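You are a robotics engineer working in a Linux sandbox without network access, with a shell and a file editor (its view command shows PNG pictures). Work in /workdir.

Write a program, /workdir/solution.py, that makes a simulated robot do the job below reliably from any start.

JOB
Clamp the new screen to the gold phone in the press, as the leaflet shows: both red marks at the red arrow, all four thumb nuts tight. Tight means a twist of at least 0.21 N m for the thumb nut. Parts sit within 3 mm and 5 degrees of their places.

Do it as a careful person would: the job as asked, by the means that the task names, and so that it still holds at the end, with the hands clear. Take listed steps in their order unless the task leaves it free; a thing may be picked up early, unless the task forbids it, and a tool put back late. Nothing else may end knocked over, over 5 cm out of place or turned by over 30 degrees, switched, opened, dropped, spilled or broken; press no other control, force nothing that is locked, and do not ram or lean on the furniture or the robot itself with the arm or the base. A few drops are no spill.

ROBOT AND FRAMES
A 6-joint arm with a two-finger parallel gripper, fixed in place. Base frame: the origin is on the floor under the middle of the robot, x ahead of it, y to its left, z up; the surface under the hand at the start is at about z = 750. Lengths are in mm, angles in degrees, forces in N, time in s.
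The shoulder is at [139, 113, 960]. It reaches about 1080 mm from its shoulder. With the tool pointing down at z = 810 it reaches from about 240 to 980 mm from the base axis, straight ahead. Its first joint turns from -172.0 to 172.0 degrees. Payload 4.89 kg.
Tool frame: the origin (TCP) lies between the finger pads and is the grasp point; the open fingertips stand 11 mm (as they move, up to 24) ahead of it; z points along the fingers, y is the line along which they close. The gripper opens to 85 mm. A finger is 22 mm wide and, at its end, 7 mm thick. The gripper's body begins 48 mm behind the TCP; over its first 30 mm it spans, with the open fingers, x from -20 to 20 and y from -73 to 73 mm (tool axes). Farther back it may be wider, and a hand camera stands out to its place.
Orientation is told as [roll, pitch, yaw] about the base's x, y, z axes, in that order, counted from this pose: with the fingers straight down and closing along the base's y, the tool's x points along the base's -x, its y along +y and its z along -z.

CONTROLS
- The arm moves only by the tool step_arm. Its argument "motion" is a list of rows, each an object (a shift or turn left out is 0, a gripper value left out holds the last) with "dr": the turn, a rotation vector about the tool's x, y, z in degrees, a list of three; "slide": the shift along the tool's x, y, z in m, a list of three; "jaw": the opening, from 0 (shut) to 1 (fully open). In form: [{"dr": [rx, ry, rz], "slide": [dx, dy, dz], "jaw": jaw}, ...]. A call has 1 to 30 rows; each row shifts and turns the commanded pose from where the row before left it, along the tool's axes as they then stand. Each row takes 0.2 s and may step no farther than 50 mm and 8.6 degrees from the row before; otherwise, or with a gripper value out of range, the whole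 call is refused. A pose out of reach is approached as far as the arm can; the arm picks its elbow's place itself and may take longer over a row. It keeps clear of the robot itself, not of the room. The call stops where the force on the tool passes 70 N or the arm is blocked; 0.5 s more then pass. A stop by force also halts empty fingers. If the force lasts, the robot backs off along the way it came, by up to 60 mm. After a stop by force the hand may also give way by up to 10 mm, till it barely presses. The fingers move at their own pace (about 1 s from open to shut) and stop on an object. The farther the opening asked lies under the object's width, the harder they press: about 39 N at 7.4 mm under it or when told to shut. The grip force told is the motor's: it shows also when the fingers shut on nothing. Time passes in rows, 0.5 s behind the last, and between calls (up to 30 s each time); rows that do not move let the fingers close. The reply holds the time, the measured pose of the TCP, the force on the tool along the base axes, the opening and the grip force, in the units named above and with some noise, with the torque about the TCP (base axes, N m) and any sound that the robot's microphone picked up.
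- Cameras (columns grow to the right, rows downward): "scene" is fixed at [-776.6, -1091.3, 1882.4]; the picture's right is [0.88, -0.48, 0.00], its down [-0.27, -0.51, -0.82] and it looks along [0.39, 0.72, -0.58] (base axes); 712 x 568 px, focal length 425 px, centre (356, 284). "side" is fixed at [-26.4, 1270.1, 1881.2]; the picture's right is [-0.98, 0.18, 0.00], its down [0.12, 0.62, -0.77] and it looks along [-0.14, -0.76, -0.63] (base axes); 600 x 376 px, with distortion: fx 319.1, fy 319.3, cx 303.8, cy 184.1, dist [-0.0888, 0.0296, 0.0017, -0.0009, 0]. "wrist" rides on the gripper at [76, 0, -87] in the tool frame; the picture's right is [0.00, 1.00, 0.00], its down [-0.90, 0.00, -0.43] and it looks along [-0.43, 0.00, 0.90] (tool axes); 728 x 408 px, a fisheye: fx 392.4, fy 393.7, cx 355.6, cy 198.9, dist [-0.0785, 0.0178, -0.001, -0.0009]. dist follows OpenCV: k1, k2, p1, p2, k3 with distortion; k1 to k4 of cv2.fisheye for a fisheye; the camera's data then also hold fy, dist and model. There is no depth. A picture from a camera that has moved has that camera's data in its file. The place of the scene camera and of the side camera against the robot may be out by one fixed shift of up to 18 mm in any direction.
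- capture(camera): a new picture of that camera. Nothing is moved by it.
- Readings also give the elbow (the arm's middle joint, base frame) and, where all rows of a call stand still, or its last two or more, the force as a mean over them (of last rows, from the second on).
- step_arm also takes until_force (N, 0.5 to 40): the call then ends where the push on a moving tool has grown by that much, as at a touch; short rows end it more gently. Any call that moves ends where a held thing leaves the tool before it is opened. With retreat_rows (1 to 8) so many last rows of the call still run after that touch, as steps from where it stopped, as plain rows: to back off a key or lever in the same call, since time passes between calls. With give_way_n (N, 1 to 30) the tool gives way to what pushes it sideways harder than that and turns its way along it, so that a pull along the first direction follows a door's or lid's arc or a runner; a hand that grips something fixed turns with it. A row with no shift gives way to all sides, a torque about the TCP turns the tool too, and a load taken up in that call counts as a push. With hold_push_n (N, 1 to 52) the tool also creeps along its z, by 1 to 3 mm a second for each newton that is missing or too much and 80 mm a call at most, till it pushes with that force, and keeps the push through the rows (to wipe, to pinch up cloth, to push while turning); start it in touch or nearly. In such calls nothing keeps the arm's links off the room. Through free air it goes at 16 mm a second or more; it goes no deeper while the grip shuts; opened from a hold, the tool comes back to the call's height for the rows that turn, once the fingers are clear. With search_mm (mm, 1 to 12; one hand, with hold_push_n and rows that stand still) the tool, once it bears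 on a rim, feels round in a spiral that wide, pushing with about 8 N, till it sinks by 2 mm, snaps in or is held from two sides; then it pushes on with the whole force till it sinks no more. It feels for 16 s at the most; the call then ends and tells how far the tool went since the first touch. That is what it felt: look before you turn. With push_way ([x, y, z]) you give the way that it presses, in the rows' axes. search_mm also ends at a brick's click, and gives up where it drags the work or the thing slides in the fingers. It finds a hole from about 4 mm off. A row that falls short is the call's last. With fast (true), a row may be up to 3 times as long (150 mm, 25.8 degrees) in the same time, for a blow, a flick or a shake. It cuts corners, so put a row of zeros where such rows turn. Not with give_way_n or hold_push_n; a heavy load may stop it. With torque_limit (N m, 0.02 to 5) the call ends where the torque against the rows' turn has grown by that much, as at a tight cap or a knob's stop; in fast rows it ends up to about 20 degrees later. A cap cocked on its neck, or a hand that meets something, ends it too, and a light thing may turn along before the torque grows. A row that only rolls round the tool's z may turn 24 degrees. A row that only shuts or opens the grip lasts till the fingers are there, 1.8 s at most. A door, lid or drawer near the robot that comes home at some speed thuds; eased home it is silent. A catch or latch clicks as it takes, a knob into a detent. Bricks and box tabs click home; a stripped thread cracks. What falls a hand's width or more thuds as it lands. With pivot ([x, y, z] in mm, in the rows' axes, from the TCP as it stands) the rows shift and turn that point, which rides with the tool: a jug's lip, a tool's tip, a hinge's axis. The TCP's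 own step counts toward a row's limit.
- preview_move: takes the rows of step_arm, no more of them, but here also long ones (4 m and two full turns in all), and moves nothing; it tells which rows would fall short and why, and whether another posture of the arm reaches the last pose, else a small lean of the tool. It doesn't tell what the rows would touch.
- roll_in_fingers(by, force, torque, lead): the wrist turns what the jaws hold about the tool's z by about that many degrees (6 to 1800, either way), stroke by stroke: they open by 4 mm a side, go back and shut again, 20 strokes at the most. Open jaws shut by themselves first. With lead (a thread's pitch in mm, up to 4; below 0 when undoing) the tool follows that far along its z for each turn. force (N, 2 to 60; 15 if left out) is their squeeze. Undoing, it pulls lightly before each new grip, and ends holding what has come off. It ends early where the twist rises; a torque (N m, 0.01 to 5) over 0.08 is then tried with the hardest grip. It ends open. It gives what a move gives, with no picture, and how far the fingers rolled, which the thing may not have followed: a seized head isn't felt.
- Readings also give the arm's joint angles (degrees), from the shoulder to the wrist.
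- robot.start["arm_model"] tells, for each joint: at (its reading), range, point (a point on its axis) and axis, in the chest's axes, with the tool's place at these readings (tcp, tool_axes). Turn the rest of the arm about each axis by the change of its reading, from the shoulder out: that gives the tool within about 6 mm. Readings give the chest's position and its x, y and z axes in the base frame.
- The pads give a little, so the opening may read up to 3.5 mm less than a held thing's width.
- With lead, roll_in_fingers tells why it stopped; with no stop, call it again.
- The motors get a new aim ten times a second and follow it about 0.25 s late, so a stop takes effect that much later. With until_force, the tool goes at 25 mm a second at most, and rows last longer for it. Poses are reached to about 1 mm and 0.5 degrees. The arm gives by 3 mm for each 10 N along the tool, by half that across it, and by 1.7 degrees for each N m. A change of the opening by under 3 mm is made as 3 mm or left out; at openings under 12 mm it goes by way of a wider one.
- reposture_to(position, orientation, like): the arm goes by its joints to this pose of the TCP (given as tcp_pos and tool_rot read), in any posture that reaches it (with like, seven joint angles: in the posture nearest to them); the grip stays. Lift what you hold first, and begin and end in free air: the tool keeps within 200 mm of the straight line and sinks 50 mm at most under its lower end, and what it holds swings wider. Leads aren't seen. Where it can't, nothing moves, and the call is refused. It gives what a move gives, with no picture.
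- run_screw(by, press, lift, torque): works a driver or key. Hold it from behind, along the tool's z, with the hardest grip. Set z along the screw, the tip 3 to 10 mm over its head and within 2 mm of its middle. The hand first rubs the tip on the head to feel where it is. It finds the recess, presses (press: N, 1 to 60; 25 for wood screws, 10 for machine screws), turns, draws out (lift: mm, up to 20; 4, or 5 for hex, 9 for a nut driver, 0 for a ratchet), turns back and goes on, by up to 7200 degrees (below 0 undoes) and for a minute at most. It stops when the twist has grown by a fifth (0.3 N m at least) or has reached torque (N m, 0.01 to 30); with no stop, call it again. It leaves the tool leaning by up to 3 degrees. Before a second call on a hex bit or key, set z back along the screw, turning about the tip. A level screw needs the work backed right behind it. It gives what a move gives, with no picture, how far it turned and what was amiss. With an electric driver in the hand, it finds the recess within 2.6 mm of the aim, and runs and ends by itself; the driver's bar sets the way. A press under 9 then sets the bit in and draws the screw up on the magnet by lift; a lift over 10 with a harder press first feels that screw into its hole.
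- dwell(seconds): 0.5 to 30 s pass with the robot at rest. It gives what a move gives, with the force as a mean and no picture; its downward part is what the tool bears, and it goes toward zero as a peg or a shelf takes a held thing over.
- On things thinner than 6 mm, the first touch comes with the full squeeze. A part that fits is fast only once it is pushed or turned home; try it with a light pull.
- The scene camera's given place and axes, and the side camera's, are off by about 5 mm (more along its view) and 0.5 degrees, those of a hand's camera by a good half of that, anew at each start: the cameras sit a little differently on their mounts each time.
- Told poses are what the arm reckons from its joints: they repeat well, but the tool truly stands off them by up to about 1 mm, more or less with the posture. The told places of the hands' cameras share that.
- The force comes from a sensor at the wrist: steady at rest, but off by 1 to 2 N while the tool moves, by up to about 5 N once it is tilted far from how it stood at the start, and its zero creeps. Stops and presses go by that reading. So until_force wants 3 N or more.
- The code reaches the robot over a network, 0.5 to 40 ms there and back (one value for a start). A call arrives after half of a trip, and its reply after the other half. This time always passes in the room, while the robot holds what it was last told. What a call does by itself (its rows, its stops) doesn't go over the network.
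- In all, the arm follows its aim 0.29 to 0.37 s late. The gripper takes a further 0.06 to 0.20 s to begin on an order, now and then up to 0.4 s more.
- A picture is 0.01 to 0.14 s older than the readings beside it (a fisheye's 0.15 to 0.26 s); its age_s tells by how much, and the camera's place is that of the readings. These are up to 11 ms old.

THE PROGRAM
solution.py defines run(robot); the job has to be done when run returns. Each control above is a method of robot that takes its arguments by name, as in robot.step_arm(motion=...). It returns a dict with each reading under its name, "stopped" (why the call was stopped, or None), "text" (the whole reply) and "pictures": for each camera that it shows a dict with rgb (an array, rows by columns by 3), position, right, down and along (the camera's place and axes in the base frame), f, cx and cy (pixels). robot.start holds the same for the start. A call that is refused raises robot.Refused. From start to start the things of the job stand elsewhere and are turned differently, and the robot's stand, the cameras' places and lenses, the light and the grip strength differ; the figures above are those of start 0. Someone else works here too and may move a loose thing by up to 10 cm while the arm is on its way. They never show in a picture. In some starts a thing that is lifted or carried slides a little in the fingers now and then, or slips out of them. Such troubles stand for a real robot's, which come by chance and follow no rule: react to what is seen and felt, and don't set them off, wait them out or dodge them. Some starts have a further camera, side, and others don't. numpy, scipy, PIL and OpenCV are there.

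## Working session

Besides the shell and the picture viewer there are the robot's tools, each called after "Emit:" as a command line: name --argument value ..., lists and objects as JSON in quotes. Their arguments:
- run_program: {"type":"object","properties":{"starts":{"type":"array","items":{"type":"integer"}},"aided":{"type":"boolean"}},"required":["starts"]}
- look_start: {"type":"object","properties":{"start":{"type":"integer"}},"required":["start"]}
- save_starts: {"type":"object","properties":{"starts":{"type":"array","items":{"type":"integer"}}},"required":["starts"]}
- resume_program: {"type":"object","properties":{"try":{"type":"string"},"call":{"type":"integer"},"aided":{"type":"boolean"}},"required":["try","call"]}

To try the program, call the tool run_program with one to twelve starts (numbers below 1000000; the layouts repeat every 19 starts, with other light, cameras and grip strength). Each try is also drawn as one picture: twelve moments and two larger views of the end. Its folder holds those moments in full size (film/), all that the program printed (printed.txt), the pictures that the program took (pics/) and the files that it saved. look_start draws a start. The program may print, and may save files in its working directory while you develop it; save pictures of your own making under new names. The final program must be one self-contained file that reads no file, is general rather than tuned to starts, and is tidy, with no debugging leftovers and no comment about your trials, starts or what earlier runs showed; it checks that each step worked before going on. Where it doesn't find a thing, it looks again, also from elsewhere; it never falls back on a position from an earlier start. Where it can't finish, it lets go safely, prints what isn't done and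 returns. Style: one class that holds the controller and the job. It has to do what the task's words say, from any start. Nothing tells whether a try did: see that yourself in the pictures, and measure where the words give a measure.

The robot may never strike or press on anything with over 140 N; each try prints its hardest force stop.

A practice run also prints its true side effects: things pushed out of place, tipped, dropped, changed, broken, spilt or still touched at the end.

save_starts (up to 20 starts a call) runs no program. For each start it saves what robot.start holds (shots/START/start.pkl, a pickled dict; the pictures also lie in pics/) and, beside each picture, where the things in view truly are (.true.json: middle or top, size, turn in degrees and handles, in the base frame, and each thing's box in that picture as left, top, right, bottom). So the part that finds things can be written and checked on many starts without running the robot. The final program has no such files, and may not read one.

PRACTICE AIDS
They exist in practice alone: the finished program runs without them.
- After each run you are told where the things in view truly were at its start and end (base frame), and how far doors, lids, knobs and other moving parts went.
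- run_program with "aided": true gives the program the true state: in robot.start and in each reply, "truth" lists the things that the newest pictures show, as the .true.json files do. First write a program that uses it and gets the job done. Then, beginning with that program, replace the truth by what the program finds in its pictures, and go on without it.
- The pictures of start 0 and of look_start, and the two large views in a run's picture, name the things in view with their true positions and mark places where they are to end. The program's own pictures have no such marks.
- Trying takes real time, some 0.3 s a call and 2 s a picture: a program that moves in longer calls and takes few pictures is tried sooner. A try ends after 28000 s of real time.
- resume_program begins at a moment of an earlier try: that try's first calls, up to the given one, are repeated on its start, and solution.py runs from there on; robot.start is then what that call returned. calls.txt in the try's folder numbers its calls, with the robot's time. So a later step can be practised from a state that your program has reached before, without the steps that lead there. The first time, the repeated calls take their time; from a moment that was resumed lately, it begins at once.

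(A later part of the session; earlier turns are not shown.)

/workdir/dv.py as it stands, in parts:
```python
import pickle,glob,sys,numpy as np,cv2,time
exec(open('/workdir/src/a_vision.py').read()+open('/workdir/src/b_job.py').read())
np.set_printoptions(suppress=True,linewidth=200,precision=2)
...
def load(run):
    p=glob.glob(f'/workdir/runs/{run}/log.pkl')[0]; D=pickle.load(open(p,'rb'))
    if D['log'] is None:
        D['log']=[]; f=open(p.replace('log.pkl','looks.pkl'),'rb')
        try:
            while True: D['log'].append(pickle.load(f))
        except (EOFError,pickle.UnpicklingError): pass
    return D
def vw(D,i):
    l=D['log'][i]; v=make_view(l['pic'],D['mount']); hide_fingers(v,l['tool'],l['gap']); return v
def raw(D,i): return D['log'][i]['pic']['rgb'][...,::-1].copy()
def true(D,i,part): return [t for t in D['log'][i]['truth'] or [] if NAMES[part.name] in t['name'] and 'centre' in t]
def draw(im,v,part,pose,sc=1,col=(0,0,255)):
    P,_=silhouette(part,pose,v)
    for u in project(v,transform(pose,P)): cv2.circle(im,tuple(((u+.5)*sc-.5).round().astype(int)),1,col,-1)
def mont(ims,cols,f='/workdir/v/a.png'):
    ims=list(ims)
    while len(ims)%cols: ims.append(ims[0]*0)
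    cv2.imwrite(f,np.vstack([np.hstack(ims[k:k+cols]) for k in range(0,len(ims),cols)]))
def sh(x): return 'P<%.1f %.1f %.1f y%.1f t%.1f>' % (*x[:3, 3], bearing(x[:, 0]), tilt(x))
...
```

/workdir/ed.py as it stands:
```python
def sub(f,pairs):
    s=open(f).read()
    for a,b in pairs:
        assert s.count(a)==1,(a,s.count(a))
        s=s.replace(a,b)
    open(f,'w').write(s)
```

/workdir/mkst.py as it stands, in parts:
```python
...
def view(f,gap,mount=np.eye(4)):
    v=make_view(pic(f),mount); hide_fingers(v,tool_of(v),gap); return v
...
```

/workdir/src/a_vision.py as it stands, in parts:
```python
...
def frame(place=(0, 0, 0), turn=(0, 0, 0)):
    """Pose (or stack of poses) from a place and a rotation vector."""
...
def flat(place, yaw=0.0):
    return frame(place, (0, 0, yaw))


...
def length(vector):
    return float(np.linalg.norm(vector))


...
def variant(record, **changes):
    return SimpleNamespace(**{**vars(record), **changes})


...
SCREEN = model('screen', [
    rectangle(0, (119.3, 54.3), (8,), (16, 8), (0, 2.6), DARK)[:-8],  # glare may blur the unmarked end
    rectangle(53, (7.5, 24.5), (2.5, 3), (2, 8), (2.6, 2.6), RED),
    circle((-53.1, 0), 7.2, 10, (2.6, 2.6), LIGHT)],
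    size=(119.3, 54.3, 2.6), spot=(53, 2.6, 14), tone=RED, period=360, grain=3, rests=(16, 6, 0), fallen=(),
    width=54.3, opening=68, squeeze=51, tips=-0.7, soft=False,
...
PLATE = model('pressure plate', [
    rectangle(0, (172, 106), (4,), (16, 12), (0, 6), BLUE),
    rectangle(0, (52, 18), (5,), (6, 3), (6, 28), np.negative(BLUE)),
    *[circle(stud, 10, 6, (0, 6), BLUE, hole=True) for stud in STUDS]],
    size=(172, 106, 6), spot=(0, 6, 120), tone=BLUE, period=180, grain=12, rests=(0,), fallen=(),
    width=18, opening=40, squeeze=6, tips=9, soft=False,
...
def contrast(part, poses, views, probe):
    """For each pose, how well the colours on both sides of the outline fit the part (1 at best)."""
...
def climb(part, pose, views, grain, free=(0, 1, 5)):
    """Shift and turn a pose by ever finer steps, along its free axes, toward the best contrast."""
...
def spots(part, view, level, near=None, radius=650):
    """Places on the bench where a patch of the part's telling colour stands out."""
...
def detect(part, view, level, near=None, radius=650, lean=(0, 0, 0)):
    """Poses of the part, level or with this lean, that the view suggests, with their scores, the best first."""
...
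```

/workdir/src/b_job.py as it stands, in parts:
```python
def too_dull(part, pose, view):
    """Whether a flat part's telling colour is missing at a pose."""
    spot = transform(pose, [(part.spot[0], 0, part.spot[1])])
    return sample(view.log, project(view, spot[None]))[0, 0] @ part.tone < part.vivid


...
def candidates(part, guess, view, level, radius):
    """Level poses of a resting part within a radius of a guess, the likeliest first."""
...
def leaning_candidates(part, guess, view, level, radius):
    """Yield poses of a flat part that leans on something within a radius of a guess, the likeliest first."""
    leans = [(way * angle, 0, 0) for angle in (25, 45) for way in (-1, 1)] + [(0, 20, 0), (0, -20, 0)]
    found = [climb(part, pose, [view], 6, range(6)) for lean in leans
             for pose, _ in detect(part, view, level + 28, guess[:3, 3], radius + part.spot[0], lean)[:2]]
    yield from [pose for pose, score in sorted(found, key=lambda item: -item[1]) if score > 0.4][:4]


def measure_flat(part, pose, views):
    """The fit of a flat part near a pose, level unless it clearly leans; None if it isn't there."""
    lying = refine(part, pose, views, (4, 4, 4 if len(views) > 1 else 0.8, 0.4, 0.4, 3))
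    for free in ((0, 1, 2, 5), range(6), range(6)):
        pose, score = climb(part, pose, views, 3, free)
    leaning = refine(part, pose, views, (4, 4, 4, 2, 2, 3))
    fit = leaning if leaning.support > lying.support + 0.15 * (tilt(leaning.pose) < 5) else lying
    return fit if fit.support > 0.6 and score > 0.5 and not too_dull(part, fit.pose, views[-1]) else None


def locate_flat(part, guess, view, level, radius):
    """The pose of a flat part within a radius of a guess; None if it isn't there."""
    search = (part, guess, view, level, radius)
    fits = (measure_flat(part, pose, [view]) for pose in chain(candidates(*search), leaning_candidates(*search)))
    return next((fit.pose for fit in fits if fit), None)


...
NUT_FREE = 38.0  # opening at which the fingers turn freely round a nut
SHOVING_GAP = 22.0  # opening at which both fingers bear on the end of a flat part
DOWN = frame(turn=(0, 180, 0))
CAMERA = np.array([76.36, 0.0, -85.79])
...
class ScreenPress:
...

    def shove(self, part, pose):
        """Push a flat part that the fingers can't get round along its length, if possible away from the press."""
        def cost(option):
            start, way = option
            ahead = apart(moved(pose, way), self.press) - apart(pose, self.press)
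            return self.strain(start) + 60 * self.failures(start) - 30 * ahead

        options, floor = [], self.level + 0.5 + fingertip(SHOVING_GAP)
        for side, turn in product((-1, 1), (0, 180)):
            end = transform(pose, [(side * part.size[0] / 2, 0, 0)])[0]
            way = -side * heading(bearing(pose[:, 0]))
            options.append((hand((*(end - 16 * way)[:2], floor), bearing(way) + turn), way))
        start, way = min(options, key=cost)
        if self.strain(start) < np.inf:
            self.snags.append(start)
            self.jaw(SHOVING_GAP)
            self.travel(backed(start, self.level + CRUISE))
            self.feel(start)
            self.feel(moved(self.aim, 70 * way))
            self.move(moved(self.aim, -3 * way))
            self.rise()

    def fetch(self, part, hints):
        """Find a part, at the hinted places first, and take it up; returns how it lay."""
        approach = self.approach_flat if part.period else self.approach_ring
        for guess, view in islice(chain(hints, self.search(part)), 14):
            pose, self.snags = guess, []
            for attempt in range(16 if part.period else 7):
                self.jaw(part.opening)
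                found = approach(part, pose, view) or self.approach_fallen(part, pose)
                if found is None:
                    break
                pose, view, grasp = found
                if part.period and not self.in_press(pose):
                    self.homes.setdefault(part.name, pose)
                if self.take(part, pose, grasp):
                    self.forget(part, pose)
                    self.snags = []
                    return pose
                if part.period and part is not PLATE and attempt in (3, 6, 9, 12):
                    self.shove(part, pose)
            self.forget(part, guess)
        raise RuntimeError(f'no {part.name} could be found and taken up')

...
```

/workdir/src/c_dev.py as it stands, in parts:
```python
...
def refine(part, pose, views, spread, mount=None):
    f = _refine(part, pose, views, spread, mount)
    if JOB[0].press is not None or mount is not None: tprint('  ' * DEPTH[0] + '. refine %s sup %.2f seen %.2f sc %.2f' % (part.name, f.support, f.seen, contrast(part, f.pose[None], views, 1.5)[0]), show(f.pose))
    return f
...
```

View /workdir/v/a.png

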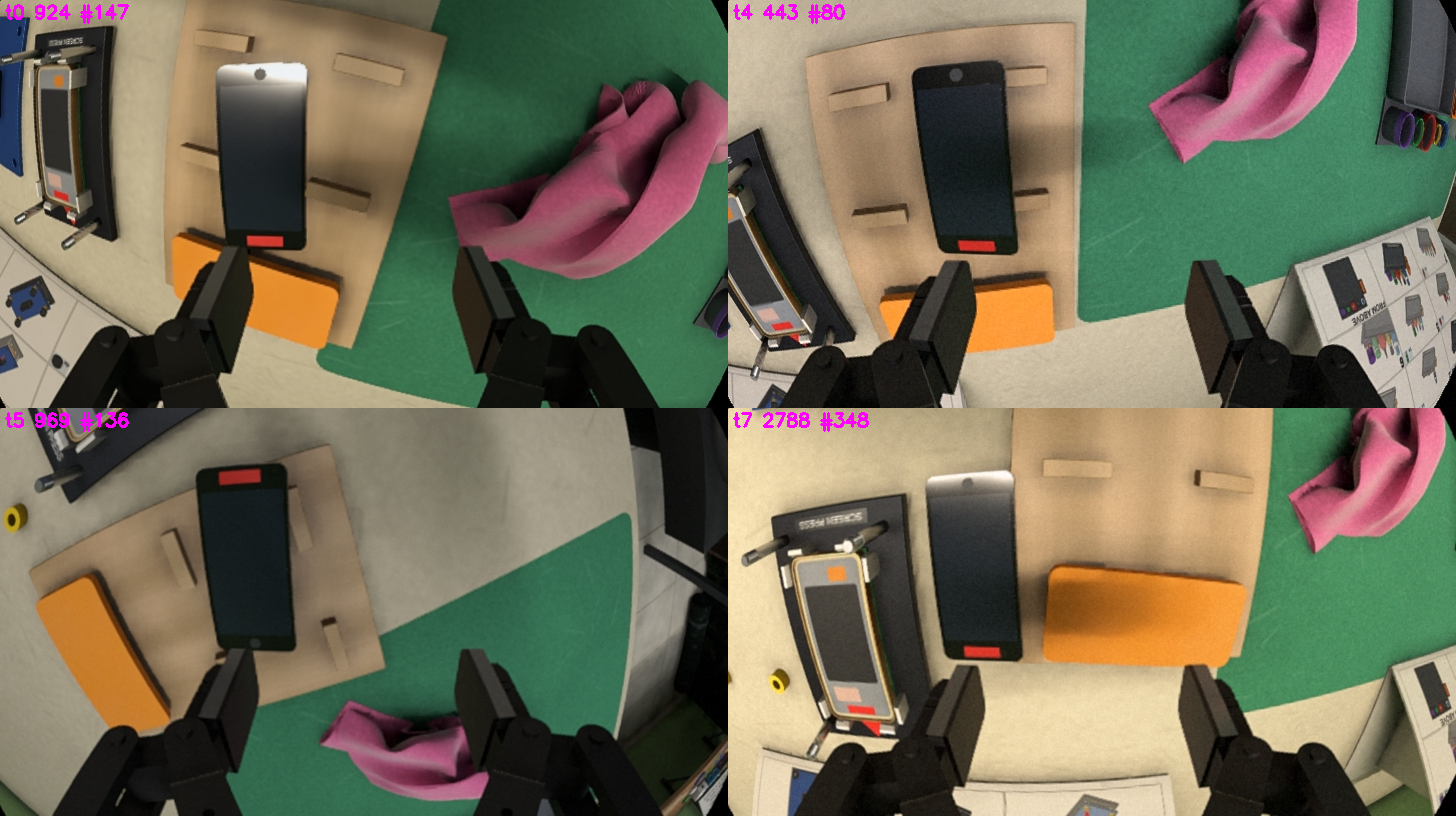

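```bash
cd /workdir && for c in 6:663 1:1552 3:807; do s=${c%:*}; t=${c#*:}; echo "== $c"; awk "/DROP.*t=$t/{f=1} f" runs/065_start$s/trace.txt | grep -E 'refine screen|locate|sightings|approach_flat|take' | head -22 | cut -c1-190; done
```

```text
== 6:663
      . refine screen sup 0.23 seen 0.74 sc 0.07 P<563.3 -236.8 852.7 y-9.8 t8.8>
    . refine screen sup 0.17 seen 0.60 sc 0.10 P<543.8 -339.2 780.9 y-12.3 t0.6>
        . refine screen sup 0.64 seen 1.00 sc 0.50 P<542.5 -186.2 767.0 y-12.2 t0.5>
        . refine screen sup 0.76 seen 1.00 sc 0.60 P<549.7 -183.9 757.9 y-10.3 t9.4>
      locate  -> P<549.7 -183.9 757.9 y-10.3 t9.4> TRUE[[544.0, -185.0] z[766.0, 769.0] y-13 t0] #125
        . refine screen sup 0.48 seen 0.66 sc 0.49 P<555.9 -187.7 781.6 y-15.8 t21.5>
        . refine screen sup 0.57 seen 0.66 sc 0.46 P<556.7 -189.2 777.3 y-15.1 t13.1>
        . refine screen sup 0.51 seen 0.99 sc 0.42 P<545.6 -330.7 784.2 y-11.0 t50.4>
        . refine screen sup 0.48 seen 0.99 sc 0.43 P<545.1 -329.8 785.2 y-11.2 t49.2>
        . refine screen sup 0.44 seen 0.81 sc 0.39 P<549.5 -185.9 788.8 y-14.5 t30.8>
        . refine screen sup 0.45 seen 0.73 sc 0.35 P<548.6 -182.9 791.0 y-22.0 t30.4>
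        . refine screen sup 0.50 seen 0.66 sc 0.42 P<553.6 -185.4 789.0 y-18.5 t18.5>
        . refine screen sup 0.56 seen 0.64 sc 0.41 P<556.6 -189.4 776.8 y-15.5 t12.1>
      locate  -> None TRUE[[544.0, -185.0] z[766.0, 769.0] y-13 t0] #126
    approach_flat  -> None 
    sightings (screen) -> () 
    sightings (screen) -> ((P<544.6 -186.1 765.9 y-13.7 t0.0> view128)) 
        . refine screen sup 0.50 seen 0.83 sc 0.47 P<544.6 -181.5 784.4 y-21.1 t21.0>
        . refine screen sup 0.61 seen 0.84 sc 0.47 P<544.0 -184.4 778.0 y-15.3 t13.2>
      locate  -> P<544.0 -184.4 778.0 y-15.3 t13.2> TRUE[[544.0, -185.0] z[766.0, 769.0] y-13 t0] #135
        . refine screen sup 0.45 seen 0.93 sc 0.42 P<544.1 -184.7 777.5 y-15.1 t12.8>
        . refine screen sup 0.47 seen 0.92 sc 0.51 P<543.2 -185.8 774.8 y-14.9 t11.0>
== 1:1552
      . refine screen sup 0.21 seen 0.81 sc -0.04 P<604.1 -140.7 851.3 y-10.3 t0.3>
    . refine screen sup 0.38 seen 0.67 sc 0.27 P<585.5 -238.6 776.9 y-11.1 t1.5>
        . refine screen sup 0.46 seen 1.00 sc 0.45 P<587.9 -398.3 765.8 y-178.2 t0.2>
        . refine screen sup 0.46 seen 1.00 sc 0.48 P<590.6 -408.8 756.0 y179.9 t2.4>
        . refine screen sup 0.46 seen 1.00 sc 0.45 P<587.9 -398.4 765.8 y-178.2 t0.2>
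        . refine screen sup 0.47 seen 1.00 sc 0.48 P<590.7 -409.3 755.6 y-179.9 t2.3>
        . refine screen sup 0.43 seen 1.00 sc 0.48 P<591.4 -409.6 755.2 y-179.1 t0.4>
        . refine screen sup 0.46 seen 1.00 sc 0.50 P<590.3 -400.5 763.8 y179.5 t1.8>
        . refine screen sup 0.44 seen 1.00 sc 0.44 P<534.1 -410.6 755.6 y1.5 t0.2>
        . refine screen sup 0.40 seen 1.00 sc 0.47 P<532.9 -413.9 753.1 y11.1 t8.1>
        . refine screen sup 0.39 seen 1.00 sc 0.44 P<529.2 -400.5 765.3 y1.6 t0.0>
        . refine screen sup 0.44 seen 1.00 sc 0.43 P<530.3 -395.7 769.8 y1.6 t1.9>
        . refine screen sup 0.40 seen 0.81 sc 0.40 P<598.9 -251.2 767.4 y-4.3 t24.9>
        . refine screen sup 0.44 seen 0.81 sc 0.43 P<599.1 -251.9 766.0 y-2.9 t26.2>
        . refine screen sup 0.41 seen 1.00 sc 0.48 P<588.3 -392.0 769.3 y174.9 t7.4>
        . refine screen sup 0.40 seen 1.00 sc 0.47 P<588.7 -392.2 769.1 y175.6 t6.4>
        . refine screen sup 0.24 seen 0.94 sc 0.45 P<595.3 -236.6 784.3 y176.9 t41.0>
        . refine screen sup 0.26 seen 0.94 sc 0.44 P<595.2 -236.3 785.1 y176.4 t41.4>
        . refine screen sup 0.37 seen 1.00 sc 0.43 P<529.6 -397.5 768.9 y16.0 t12.0>
        . refine screen sup 0.43 seen 1.00 sc 0.48 P<525.7 -387.7 778.1 y12.6 t10.1>
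      locate  -> None TRUE[[514.0, -74.0] z[761.0, 778.0] y-2 t7] #230
    approach_flat  -> None 
== 3:807
      . refine screen sup 0.07 seen 0.84 sc 0.02 P<669.7 -237.2 844.3 y2.3 t1.1>
    . refine screen sup 0.35 seen 0.74 sc 0.22 P<658.8 -348.2 776.5 y2.5 t2.4>
        . refine screen sup 0.57 seen 1.00 sc 0.50 P<673.9 -278.1 749.1 y-0.1 t0.4>
        . refine screen sup 0.59 seen 1.00 sc 0.58 P<676.2 -275.6 735.4 y-2.4 t15.7>
        . refine screen sup 0.63 seen 1.00 sc 0.49 P<662.7 -280.5 766.5 y-0.4 t0.4>
        . refine screen sup 0.64 seen 1.00 sc 0.53 P<660.5 -278.8 760.0 y-2.6 t16.6>
      locate  -> P<660.5 -278.8 760.0 y-2.6 t16.6> TRUE[[660.0, -280.0] z[762.0, 776.0] y0 t5] #130
        . refine screen sup 0.49 seen 0.90 sc 0.58 P<659.1 -284.3 759.5 y4.2 t16.5>
        . refine screen sup 0.79 seen 0.96 sc 0.65 P<663.5 -282.9 761.7 y1.0 t7.1>
      locate  -> P<663.5 -282.9 761.7 y1.0 t7.1> TRUE[[660.0, -280.0] z[762.0, 776.0] y0 t5] #131
        . refine screen sup 0.74 seen 0.98 sc 0.64 P<660.8 -280.4 766.0 y-0.6 t5.2>
        . refine screen sup 0.74 seen 0.98 sc 0.65 P<660.5 -280.3 766.5 y-0.6 t5.1>
        . refine screen sup 0.74 seen 0.98 sc 0.64 P<660.8 -280.4 766.0 y-0.6 t5.2>
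        . refine screen sup 0.74 seen 0.98 sc 0.65 P<660.5 -280.3 766.5 y-0.6 t5.1>
        . refine screen sup 0.74 seen 0.98 sc 0.64 P<660.8 -280.4 766.0 y-0.6 t5.2>
        . refine screen sup 0.74 seen 0.98 sc 0.65 P<660.5 -280.3 766.5 y-0.6 t5.1>
        . refine screen sup 0.74 seen 0.98 sc 0.64 P<660.8 -280.4 766.0 y-0.6 t5.2>
        . refine screen sup 0.74 seen 0.98 sc 0.65 P<660.5 -280.3 766.5 y-0.6 t5.1>
      locate  -> P<660.8 -280.4 766.0 y-0.6 t5.2> TRUE[[660.0, -280.0] z[762.0, 776.0] y0 t5] #132
    approach_flat  -> (P<660.8 -280.4 766.0 y-0.6 t5.2> view131 T<659.2 -281.1 785.2 y-0.5 t5.2>) 
    take  -> False 
        . refine screen sup 0.67 seen 0.99 sc 0.48 P<660.4 -280.3 766.3 y-0.3 t5.5>
```

```bash
cd /workdir && cat > t90.py <<'E'
from dv import *
ims=[]
for r,idx in (('065_start6',(125,126,135)),('065_start1',(230,240,)),('065_start3',(131,))):
    D=load(r)
    for i in idx:
        im=raw(D,i); cv2.putText(im,f'{r} {i}',(5,18),0,.6,(255,0,255),2); ims.append(im)
mont(ims,2)
E
python t90.py
```

```text
(no output)
```

View /workdir/v/a.png

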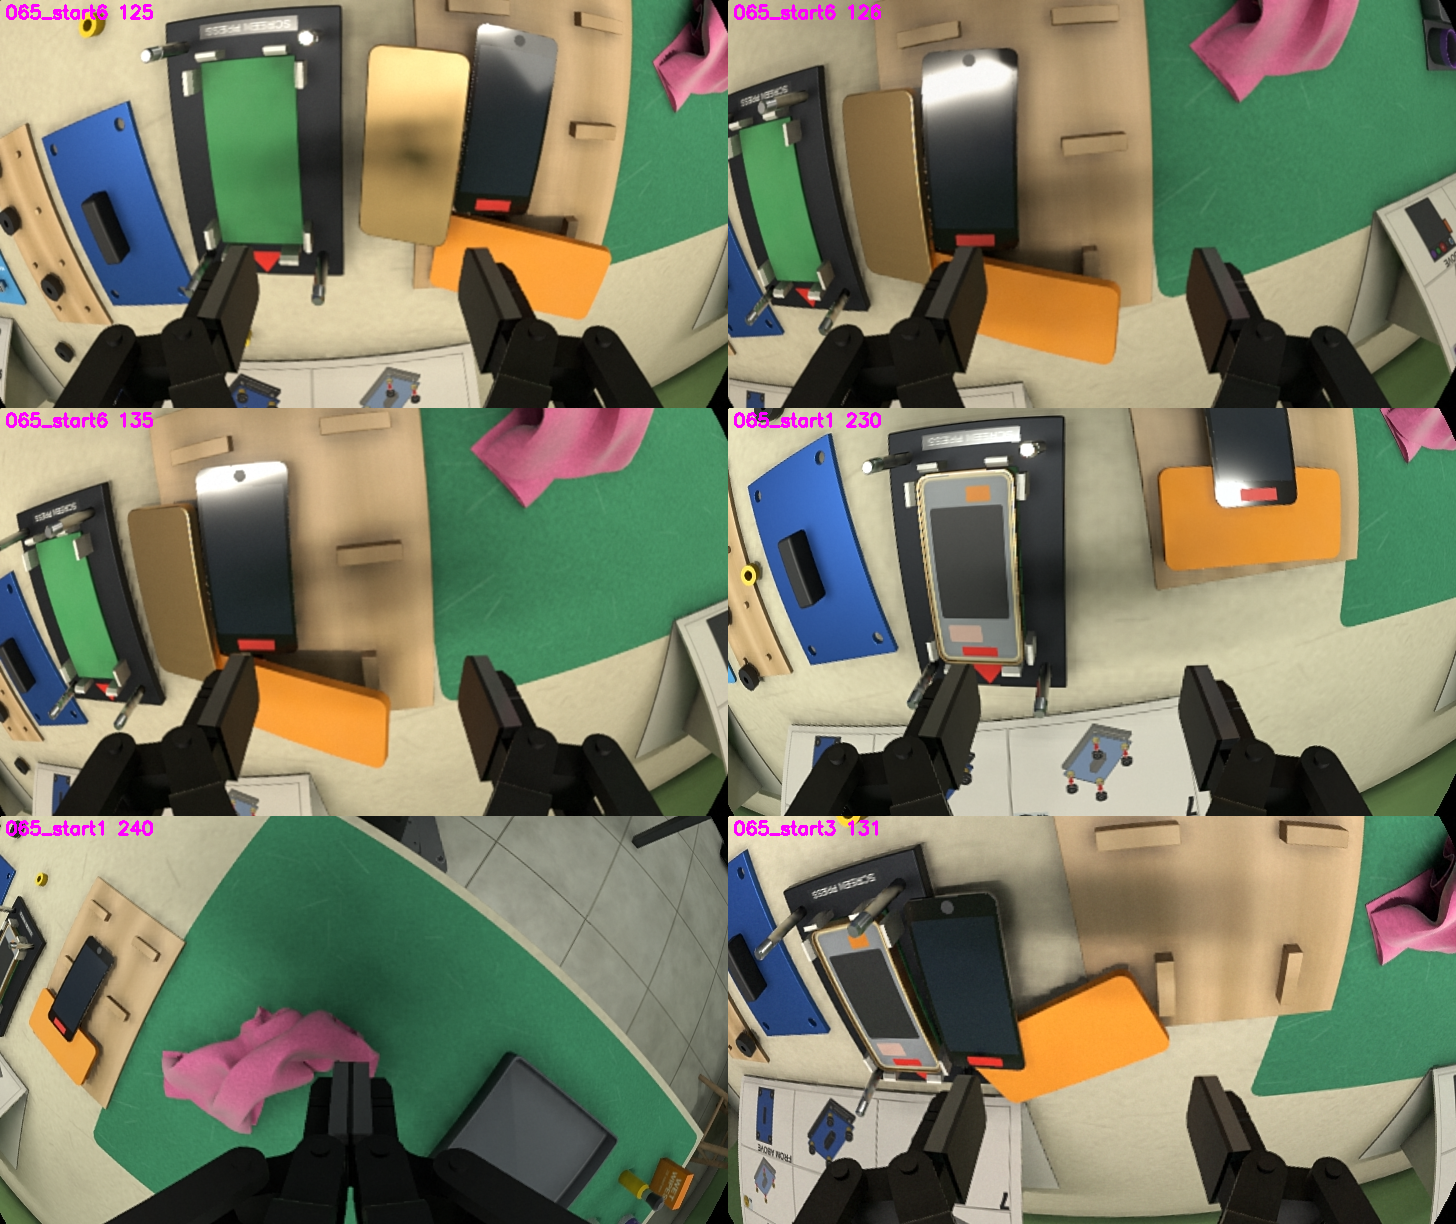

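```bash
cd /workdir && awk "/DROP.*t=1552/{f=1} f" runs/065_start1/trace.txt | grep -E 'locate|sightings|approach_flat|take|OUTC' | head -24 | cut -c1-230; cat > t91.py <<'E'
from dv import *
D=load('065_start1')
for i in range(231,240):
    v=vw(D,i); t=true(D,i,SCREEN)
    out=[]
    for rest in SCREEN.rests:
        out+=[(sh(p),round(s,2)) for p,s in detect(SCREEN,v,D['level']+rest)[:1]]
    sp=spots(SCREEN,v,D['level']+16)
    print(i,bool(t),out, [k for k,p in enumerate(sp) if length(p[:2]-(567,-76))<15])
E
python t91.py
```

```text
      locate  -> None TRUE[[514.0, -74.0] z[761.0, 778.0] y-2 t7] #230
    approach_flat  -> None 
    sightings (screen) -> () 
    sightings (screen) -> ((P<520.2 -72.5 765.3 y1.7 t0.0> view232)) 
      locate  -> None TRUE[[514.0, -74.0] z[761.0, 778.0] y-2 t7] #239
    approach_flat  -> None 
    sightings (screen) -> ((P<521.8 -72.0 765.3 y1.3 t0.0> view244)) 
      locate  -> None TRUE[[514.0, -74.0] z[761.0, 778.0] y-2 t7] #261
    approach_flat  -> None 
    sightings (screen) -> ((P<520.3 -72.9 765.3 y2.5 t0.0> view263)) 
      locate  -> None TRUE[[514.0, -74.0] z[761.0, 778.0] y-2 t7] #270
    approach_flat  -> None 
    sightings (screen) -> ((P<521.4 -73.6 765.3 y-0.6 t0.0> view275)) 
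      locate  -> None TRUE[[514.0, -74.0] z[761.0, 778.0] y-2 t7] #292
    approach_flat  -> None 
OUTCOME FAIL no screen could be found and taken up TRUE[[514.0, -74.0] z[761.0, 778.0] y-2 t7] #293
    sightings (foam pad) -> ((P<580.1 -72.1 765.3 y87.2 t0.0> view280)) 
      locate  -> P<581.3 -72.6 766.0 y87.0 t5.3> TRUE[[580.0, -73.0] z[764.0, 778.0] y87 t5] #293
      locate  -> P<581.1 -72.6 766.1 y87.1 t5.1> TRUE[[580.0, -73.0] z[764.0, 778.0] y87 t5] #294
    approach_flat  -> (P<581.1 -72.6 766.1 y87.1 t5.1> view293 T<579.3 -72.7 786.6 y-92.9 t5.1>) 
    take  -> False 
      locate  -> P<581.1 -72.4 766.8 y87.0 t5.2> TRUE[[580.0, -73.0] z[764.0, 779.0] y87 t6] #295
      locate  -> P<580.9 -72.2 767.3 y87.0 t5.6> TRUE[[580.0, -73.0] z[764.0, 779.0] y87 t6] #296
    approach_flat  -> (P<580.9 -72.2 767.3 y87.0 t5.6> view295 T<580.9 -32.4 788.2 y-93.0 t5.6>) 
231 True [('P<522.6 -71.2 765.3 y3.0 t0.0>', np.float64(0.51)), ('P<532.8 -64.9 755.3 y3.0 t0.0>', np.float64(0.53)), ('P<538.1 -60.9 749.3 y2.4 t0.0>', np.float64(0.54))] [2]
232 True [('P<520.2 -72.5 765.3 y1.7 t0.0>', np.float64(0.61)), ('P<526.5 -68.7 755.3 y1.1 t0.0>', np.float64(0.58)), ('P<530.5 -66.3 749.3 y1.1 t0.0>', np.float64(0.56))] [7]
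233 True [('P<531.7 -402.5 765.3 y2.7 t0.0>', np.float64(0.41)), ('P<536.3 -412.2 755.3 y2.9 t0.0>', np.float64(0.41)), ('P<539.3 -417.7 749.3 y2.9 t0.0>', np.float64(0.4))] []
234 True [('P<507.4 470.2 765.3 y80.5 t0.0>', np.float64(0.4)), ('P<508.4 453.6 755.3 y74.4 t0.0>', np.float64(0.38)), ('P<507.7 460.0 749.3 y63.8 t0.0>', np.float64(0.34))] []
235 True [('P<605.3 -391.4 765.3 y91.1 t0.0>', np.float64(0.34)), ('P<613.2 -388.3 755.3 y90.5 t0.0>', np.float64(0.29)), ('P<564.8 -773.1 749.3 y176.5 t0.0>', np.float64(0.3))] []
236 True [('P<693.9 -274.9 765.3 y161.5 t0.0>', np.float64(0.36)), ('P<1209.9 -329.9 755.3 y163.6 t0.0>', np.float64(0.29)), ('P<919.8 -378.8 749.3 y93.6 t0.0>', np.float64(0.29))] []
237 True [('P<1005.1 -490.1 765.3 y-50.0 t0.0>', np.float64(0.37)), ('P<1016.2 -501.1 755.3 y-51.9 t0.0>', np.float64(0.34)), ('P<903.6 -376.4 749.3 y43.4 t0.0>', np.float64(0.33))] []
238 True [('P<755.5 507.5 765.3 y144.6 t0.0>', np.float64(0.31)), ('P<748.7 351.2 755.3 y136.3 t0.0>', np.float64(0.31)), ('P<746.6 352.0 749.3 y130.3 t0.0>', np.float64(0.3))] []
239 True [('P<598.9 -240.3 765.3 y-25.7 t0.0>', np.float64(0.34)), ('P<781.7 424.7 755.3 y44.4 t0.0>', np.float64(0.38)), ('P<787.7 433.5 749.3 y43.3 t0.0>', np.float64(0.4))] [0]
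```

```bash
cd /workdir && cat > t90.py <<'E'
from dv import *
ims=[]
D=load('065_start1')
for i in (239,261):
    im=raw(D,i); v=vw(D,i)
    g=flat((520.2,-72.5,765.3),1.7)
    print(i,[(sh(p),round(s,2)) for p,s in [climb(SCREEN,g,[v],3)]], [sh(p) for p in candidates(SCREEN,g,v,D['level'],150)])
    p=frame((514,-74,768.3),(0,0,-2))@frame(turn=(0,-7,0))
    f=refine(SCREEN,p,[v],(4,4,4,2,2,3)); print(sh(f.pose),f.support,contrast(SCREEN,f.pose[None],[v],1.5))
    draw(im,v,SCREEN,f.pose); ims.append(im)
mont(ims,2)
E
python t90.py
```

```text
239 [('P<518.7 -77.0 765.3 y0.4 t0.0>', np.float64(0.28))] []
P<514.1 -73.4 767.6 y-1.9 t7.1> 0.7666666666666667 [0.51]
261 [('P<518.8 -76.3 765.3 y-0.2 t0.0>', np.float64(0.32))] []
P<514.0 -73.2 767.8 y-1.9 t7.0> 0.7627118644067796 [0.5]
```

View /workdir/v/a.png

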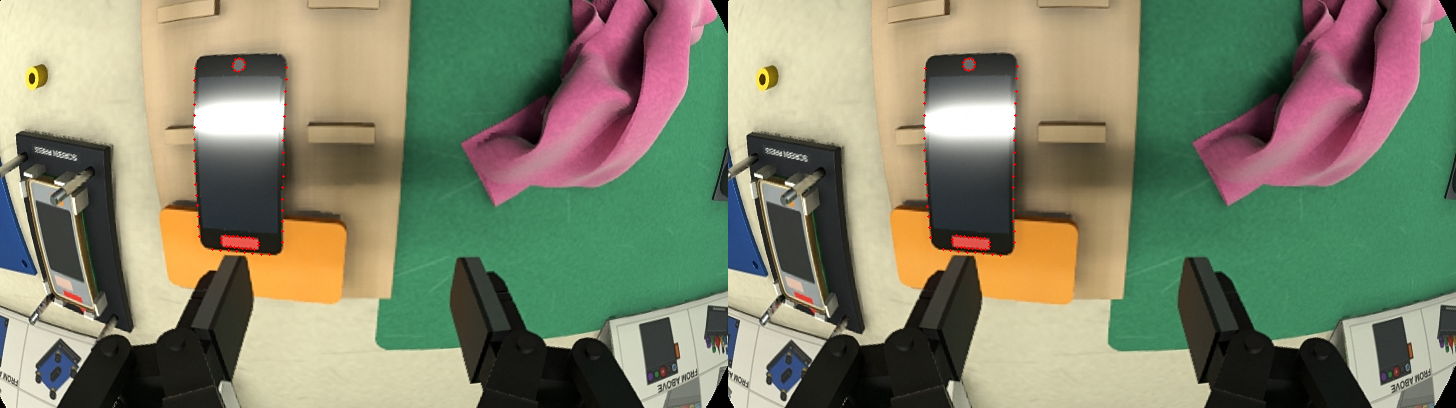

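```bash
cd /workdir && cp src/a_vision.py src/a_vision_v8.py && cp src/b_job.py src/b_job_v8.py && cat > e3.py <<'E'
from ed import sub
import re
s=open('src/b_job.py').read()
a=s.index('    def shove(self'); b=s.index('    def fetch(self')
open('src/b_job.py','w').write(s[:a]+s[b:])
sub('src/b_job.py',[
("SHOVING_GAP = 22.0  # opening at which both fingers bear on the end of a flat part\n",""),
("""                if part.period and part is not PLATE and attempt in (3, 6, 9, 12):
                    self.shove(part, pose)
""",""),
("for attempt in range(16 if part.period else 7):","for _ in range(14 if part.period else 7):"),
("""    found = [climb(part, pose, [view], 6, range(6)) for lean in leans
             for pose, _ in detect(part, view, level + 28, guess[:3, 3], radius + part.spot[0], lean)[:2]]
""","""    starts = [guess] + [pose for lean in leans
                        for pose, _ in detect(part, view, level + 28, guess[:3, 3], radius + part.spot[0], lean)[:2]]
    found = [climb(part, pose, [view], 6, range(6)) for pose in starts]
"""),
("""    return fit if fit.support > 0.6 and score > 0.5 and not too_dull(part, fit.pose, views[-1]) else None
""","""    found = fit.support > 0.6 and score > (0.42 if fit.support > 0.72 else 0.5)  # glare lowers the score
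    return fit if found and not too_dull(part, fit.pose, views[-1]) else None
"""),
])
E
python e3.py; cat > t92.py <<'E'
from dv import *
D=load('065_start1')
for i,g in ((239,(520.2,-72.5,1.7)),(261,(521.8,-72,1.3)),(270,(520.3,-72.9,2.5)),(292,(521.4,-73.6,-.6))):
    v=vw(D,i); t=time.time(); p=locate_flat(SCREEN,flat((g[0],g[1],765.3),g[2]),v,D['level'],150); print(i,p is not None and sh(p),time.time()-t)
E
python t92.py
```

```text
239 False 3.3731865882873535
261 False 3.598827838897705
270 False 3.6402945518493652
292 False 3.784724235534668
```

```bash
cd /workdir && cat > t92.py <<'E'
from dv import *
D=load('065_start1')
for i,g in ((239,(520.2,-72.5,1.7)),(261,(521.8,-72,1.3))):
    v=vw(D,i); g=flat((g[0],g[1],765.3),g[2])
    for gr in (6,3):
        p,s=climb(SCREEN,g,[v],gr,range(6)); print(i,gr,sh(p),s)
    p=frame((514,-73.4,767.6),(0,0,-2))@frame(turn=(0,-7,0))
    for pr in (1.5,3,6): print(contrast(SCREEN,p[None],[v],pr))
    f=measure_flat(SCREEN,p,[v]); print(f and (sh(f.pose),f.support))
    print([sh(p) for p in leaning_candidates(SCREEN,g,v,D['level'],150)])
    for lean in ((0,8,0),(0,-8,0)):
        print([(sh(p),round(s,2),round(climb(SCREEN,p,[v],3,range(6))[1],2)) for p,s in detect(SCREEN,v,D['level']+18,g[:3,3],200,lean)[:2]])
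E
python t92.py
```

```text
239 6 P<528.3 -77.0 765.7 y-4.6 t20.2> 0.2723821433225638
239 3 P<512.5 -70.7 774.9 y-4.7 t2.0> 0.5963533334453791
[0.51]
[0.47]
[0.38]
('P<514.1 -73.4 767.6 y-1.9 t7.1>', np.float64(0.7666666666666667))
['P<590.7 -258.5 759.5 y96.0 t33.6>', 'P<565.2 -244.1 800.2 y87.0 t13.6>', 'P<503.2 -70.2 785.1 y1.4 t15.5>']
[('P<517.2 -70.4 775.2 y-8.7 t8.0>', np.float64(0.44), np.float64(0.59)), ('P<499.2 -237.6 774.3 y177.5 t8.0>', np.float64(0.32), np.float64(0.34))]
[('P<517.5 -72.0 759.5 y-7.4 t8.0>', np.float64(0.32), np.float64(0.58)), ('P<598.7 -273.2 760.0 y89.0 t8.0>', np.float64(0.28), np.float64(0.3))]
261 6 P<518.6 -69.6 775.6 y-9.1 t12.0> 0.44540617818064526
261 3 P<523.3 -78.2 758.0 y-1.2 t4.4> 0.36435496574836657
[0.5]
[0.48]
[0.38]
('P<514.0 -73.2 767.7 y-1.9 t7.1>', np.float64(0.7627118644067796))
['P<518.6 -69.6 775.6 y-9.1 t12.0>', 'P<521.8 -66.1 788.7 y-12.5 t22.9>', 'P<573.5 -257.7 790.2 y85.0 t19.1>', 'P<579.2 -261.6 783.1 y89.0 t19.4>']
[('P<517.2 -69.9 775.2 y-9.3 t8.0>', np.float64(0.41), np.float64(0.58)), ('P<498.8 -236.8 774.3 y177.8 t8.0>', np.float64(0.33), np.float64(0.38))]
[('P<518.4 -72.4 759.7 y-7.4 t8.0>', np.float64(0.28), np.float64(0.52)), ('P<498.4 -230.1 760.4 y-178.7 t8.0>', np.float64(0.27), np.float64(0.3))]
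```

```bash
cd /workdir && cat > t92.py <<'E'
from dv import *
def without_glare(view, thr, k):
    glare = cv2.dilate(np.uint8(np.nan_to_num(view.rgb).min(-1) > thr), np.ones((k, k), np.uint8))[..., None] > 0
    return variant(view, rgb=np.where(glare, np.nan, view.rgb).astype(np.float32), log=np.where(glare, np.nan, view.log).astype(np.float32))
for r,L in (('065_start1',((239,(520.2,-72.5,1.7)),(261,(521.8,-72,1.3)),(270,(520.3,-72.9,2.5)),(292,(521.4,-73.6,-.6)))),('065_start6',((125,(543,-186,-12)),(126,(543,-186,-12)),(135,(544.6,-186,-13.7))))):
  D=load(r)
  for i,g in L:
    v=vw(D,i); g=flat((g[0],g[1],765.3),g[2]); out=[]
    for thr,k in ((235,7),(235,15),(215,11)):
        p=locate_flat(SCREEN,g,without_glare(v,thr,k),D['level'],150); out.append(p is not None and sh(p))
    print(i,out,np.nanpercentile(v.rgb.min(-1),(50,90,97,99)))
E
python t92.py
```

```text
239 [False, 'P<514.1 -73.3 768.1 y-2.1 t6.5>', 'P<514.0 -73.2 768.2 y-2.1 t6.3>'] [ 83.8  184.29 201.19 249.6 ]
261 [False, 'P<513.6 -72.3 770.3 y-2.8 t4.2>', 'P<513.8 -72.8 768.9 y-2.4 t5.6>'] [ 79.99 176.37 192.28 239.54]
270 ['P<513.6 -72.3 770.9 y-3.0 t3.7>', 'P<514.1 -72.9 768.6 y-2.3 t5.8>', 'P<514.1 -72.9 768.6 y-2.3 t5.8>'] [ 75.42 169.04 185.18 235.39]
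292 [False, 'P<513.9 -72.7 769.2 y-2.5 t5.3>', 'P<514.0 -72.8 768.9 y-2.4 t5.6>'] [ 79.4  173.65 188.09 232.85]
125 ['P<542.8 -186.1 766.5 y-12.1 t0.5>', 'P<547.6 -184.7 760.9 y-10.7 t7.3>', 'P<542.8 -186.1 766.5 y-12.1 t0.5>'] [ 91.35 170.16 176.82 185.89]
126 ['P<552.3 -187.2 780.5 y-14.2 t8.2>', 'P<542.2 -184.7 781.2 y-13.3 t12.3>', 'P<556.2 -187.4 782.2 y-14.4 t21.9>'] [ 67.81 146.34 161.87 220.67]
135 ['P<543.3 -185.8 765.8 y-12.8 t0.2>', 'P<536.4 -181.8 781.1 y-13.6 t5.3>', 'P<539.0 -183.4 777.4 y-13.8 t10.7>'] [ 73.51 160.06 171.02 179.95]
```

```bash
cd /workdir && cat runs/059_start99/printed.txt | tail -5; ls runs | grep -E '^06[0-4]'; cat ev.sh; ./ev.sh 059_start99 | head -30; wc -l runs/059_start99/calls.txt
```

```text
Stopped: thumb nut 3 is no longer seen on its stud.
Not done: tightening.
060_start99
061_start99
062_start100
063_start100
064_start97
#!/bin/bash
# ev.sh run [from] [n]: compact list of events
sed -e 's/^ *//' -e 's/ t0\.[0-9]>/>/g' -e 's/\.0\([],]\)/\1/g' runs/$1/trace.txt | awk "/${2:-fit_flat}/{p=1} p" | python3 -c "
import sys,re
last=''
for l in sys.stdin:
    l=l.strip(); T=' '.join(re.findall(r'TRUE(\[\[.*?t\d+\])',l)); n=re.findall(r'#\d+',l)
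    if l.startswith('locate'): last=l; continue
    if l.startswith('> fit_'): print('\n'+l[2:],end=': ')
    elif l.startswith('DROP'): print('DROP',end=' ')
    elif l.startswith('move'): print('MOVE!'+re.sub(r'.*-> False ','',l)[:75],end=' ')
    elif l.startswith('approach_fallen'): print('\n  fallen',l[19:65] if 'None' not in l else 'None',' '.join(re.findall(r'TRUE(\[\[.*?t\d+\])',last)),*re.findall(r'#\d+',last),end=' ')
    elif l.startswith('approach_') and 'None' in l: print('appr0',*re.findall(r'#\d+',last),end=' ')
    elif l.startswith('take'): print('take' if 'True' in l else 'TAKE!',end=' ')
    elif l.startswith('> put_aside'): print('aside',end=' ')
    elif l.startswith('search'): print('search',end=' ')
    elif l.startswith('sightings'): print('s%d'%l.count('P<'),end=' ')
    elif l.startswith('set_down') : print('down' if '-> True' in l else 'DOWN!'+T,end=' ')
    elif l.startswith('ring_on') and 'None' in l: print('on0',end=' ')
    elif l.startswith('> find_press_again'): print('FPA',end=' ')
    elif l.startswith('> tighten'): print('\ntighten',l[-7:]); break
print()
" | head -${3:-80} | cut -c1-${W:-330}

1318 runs/059_start99/calls.txtsed: can't read runs/059_start99/trace.txt: No such file or directory
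```

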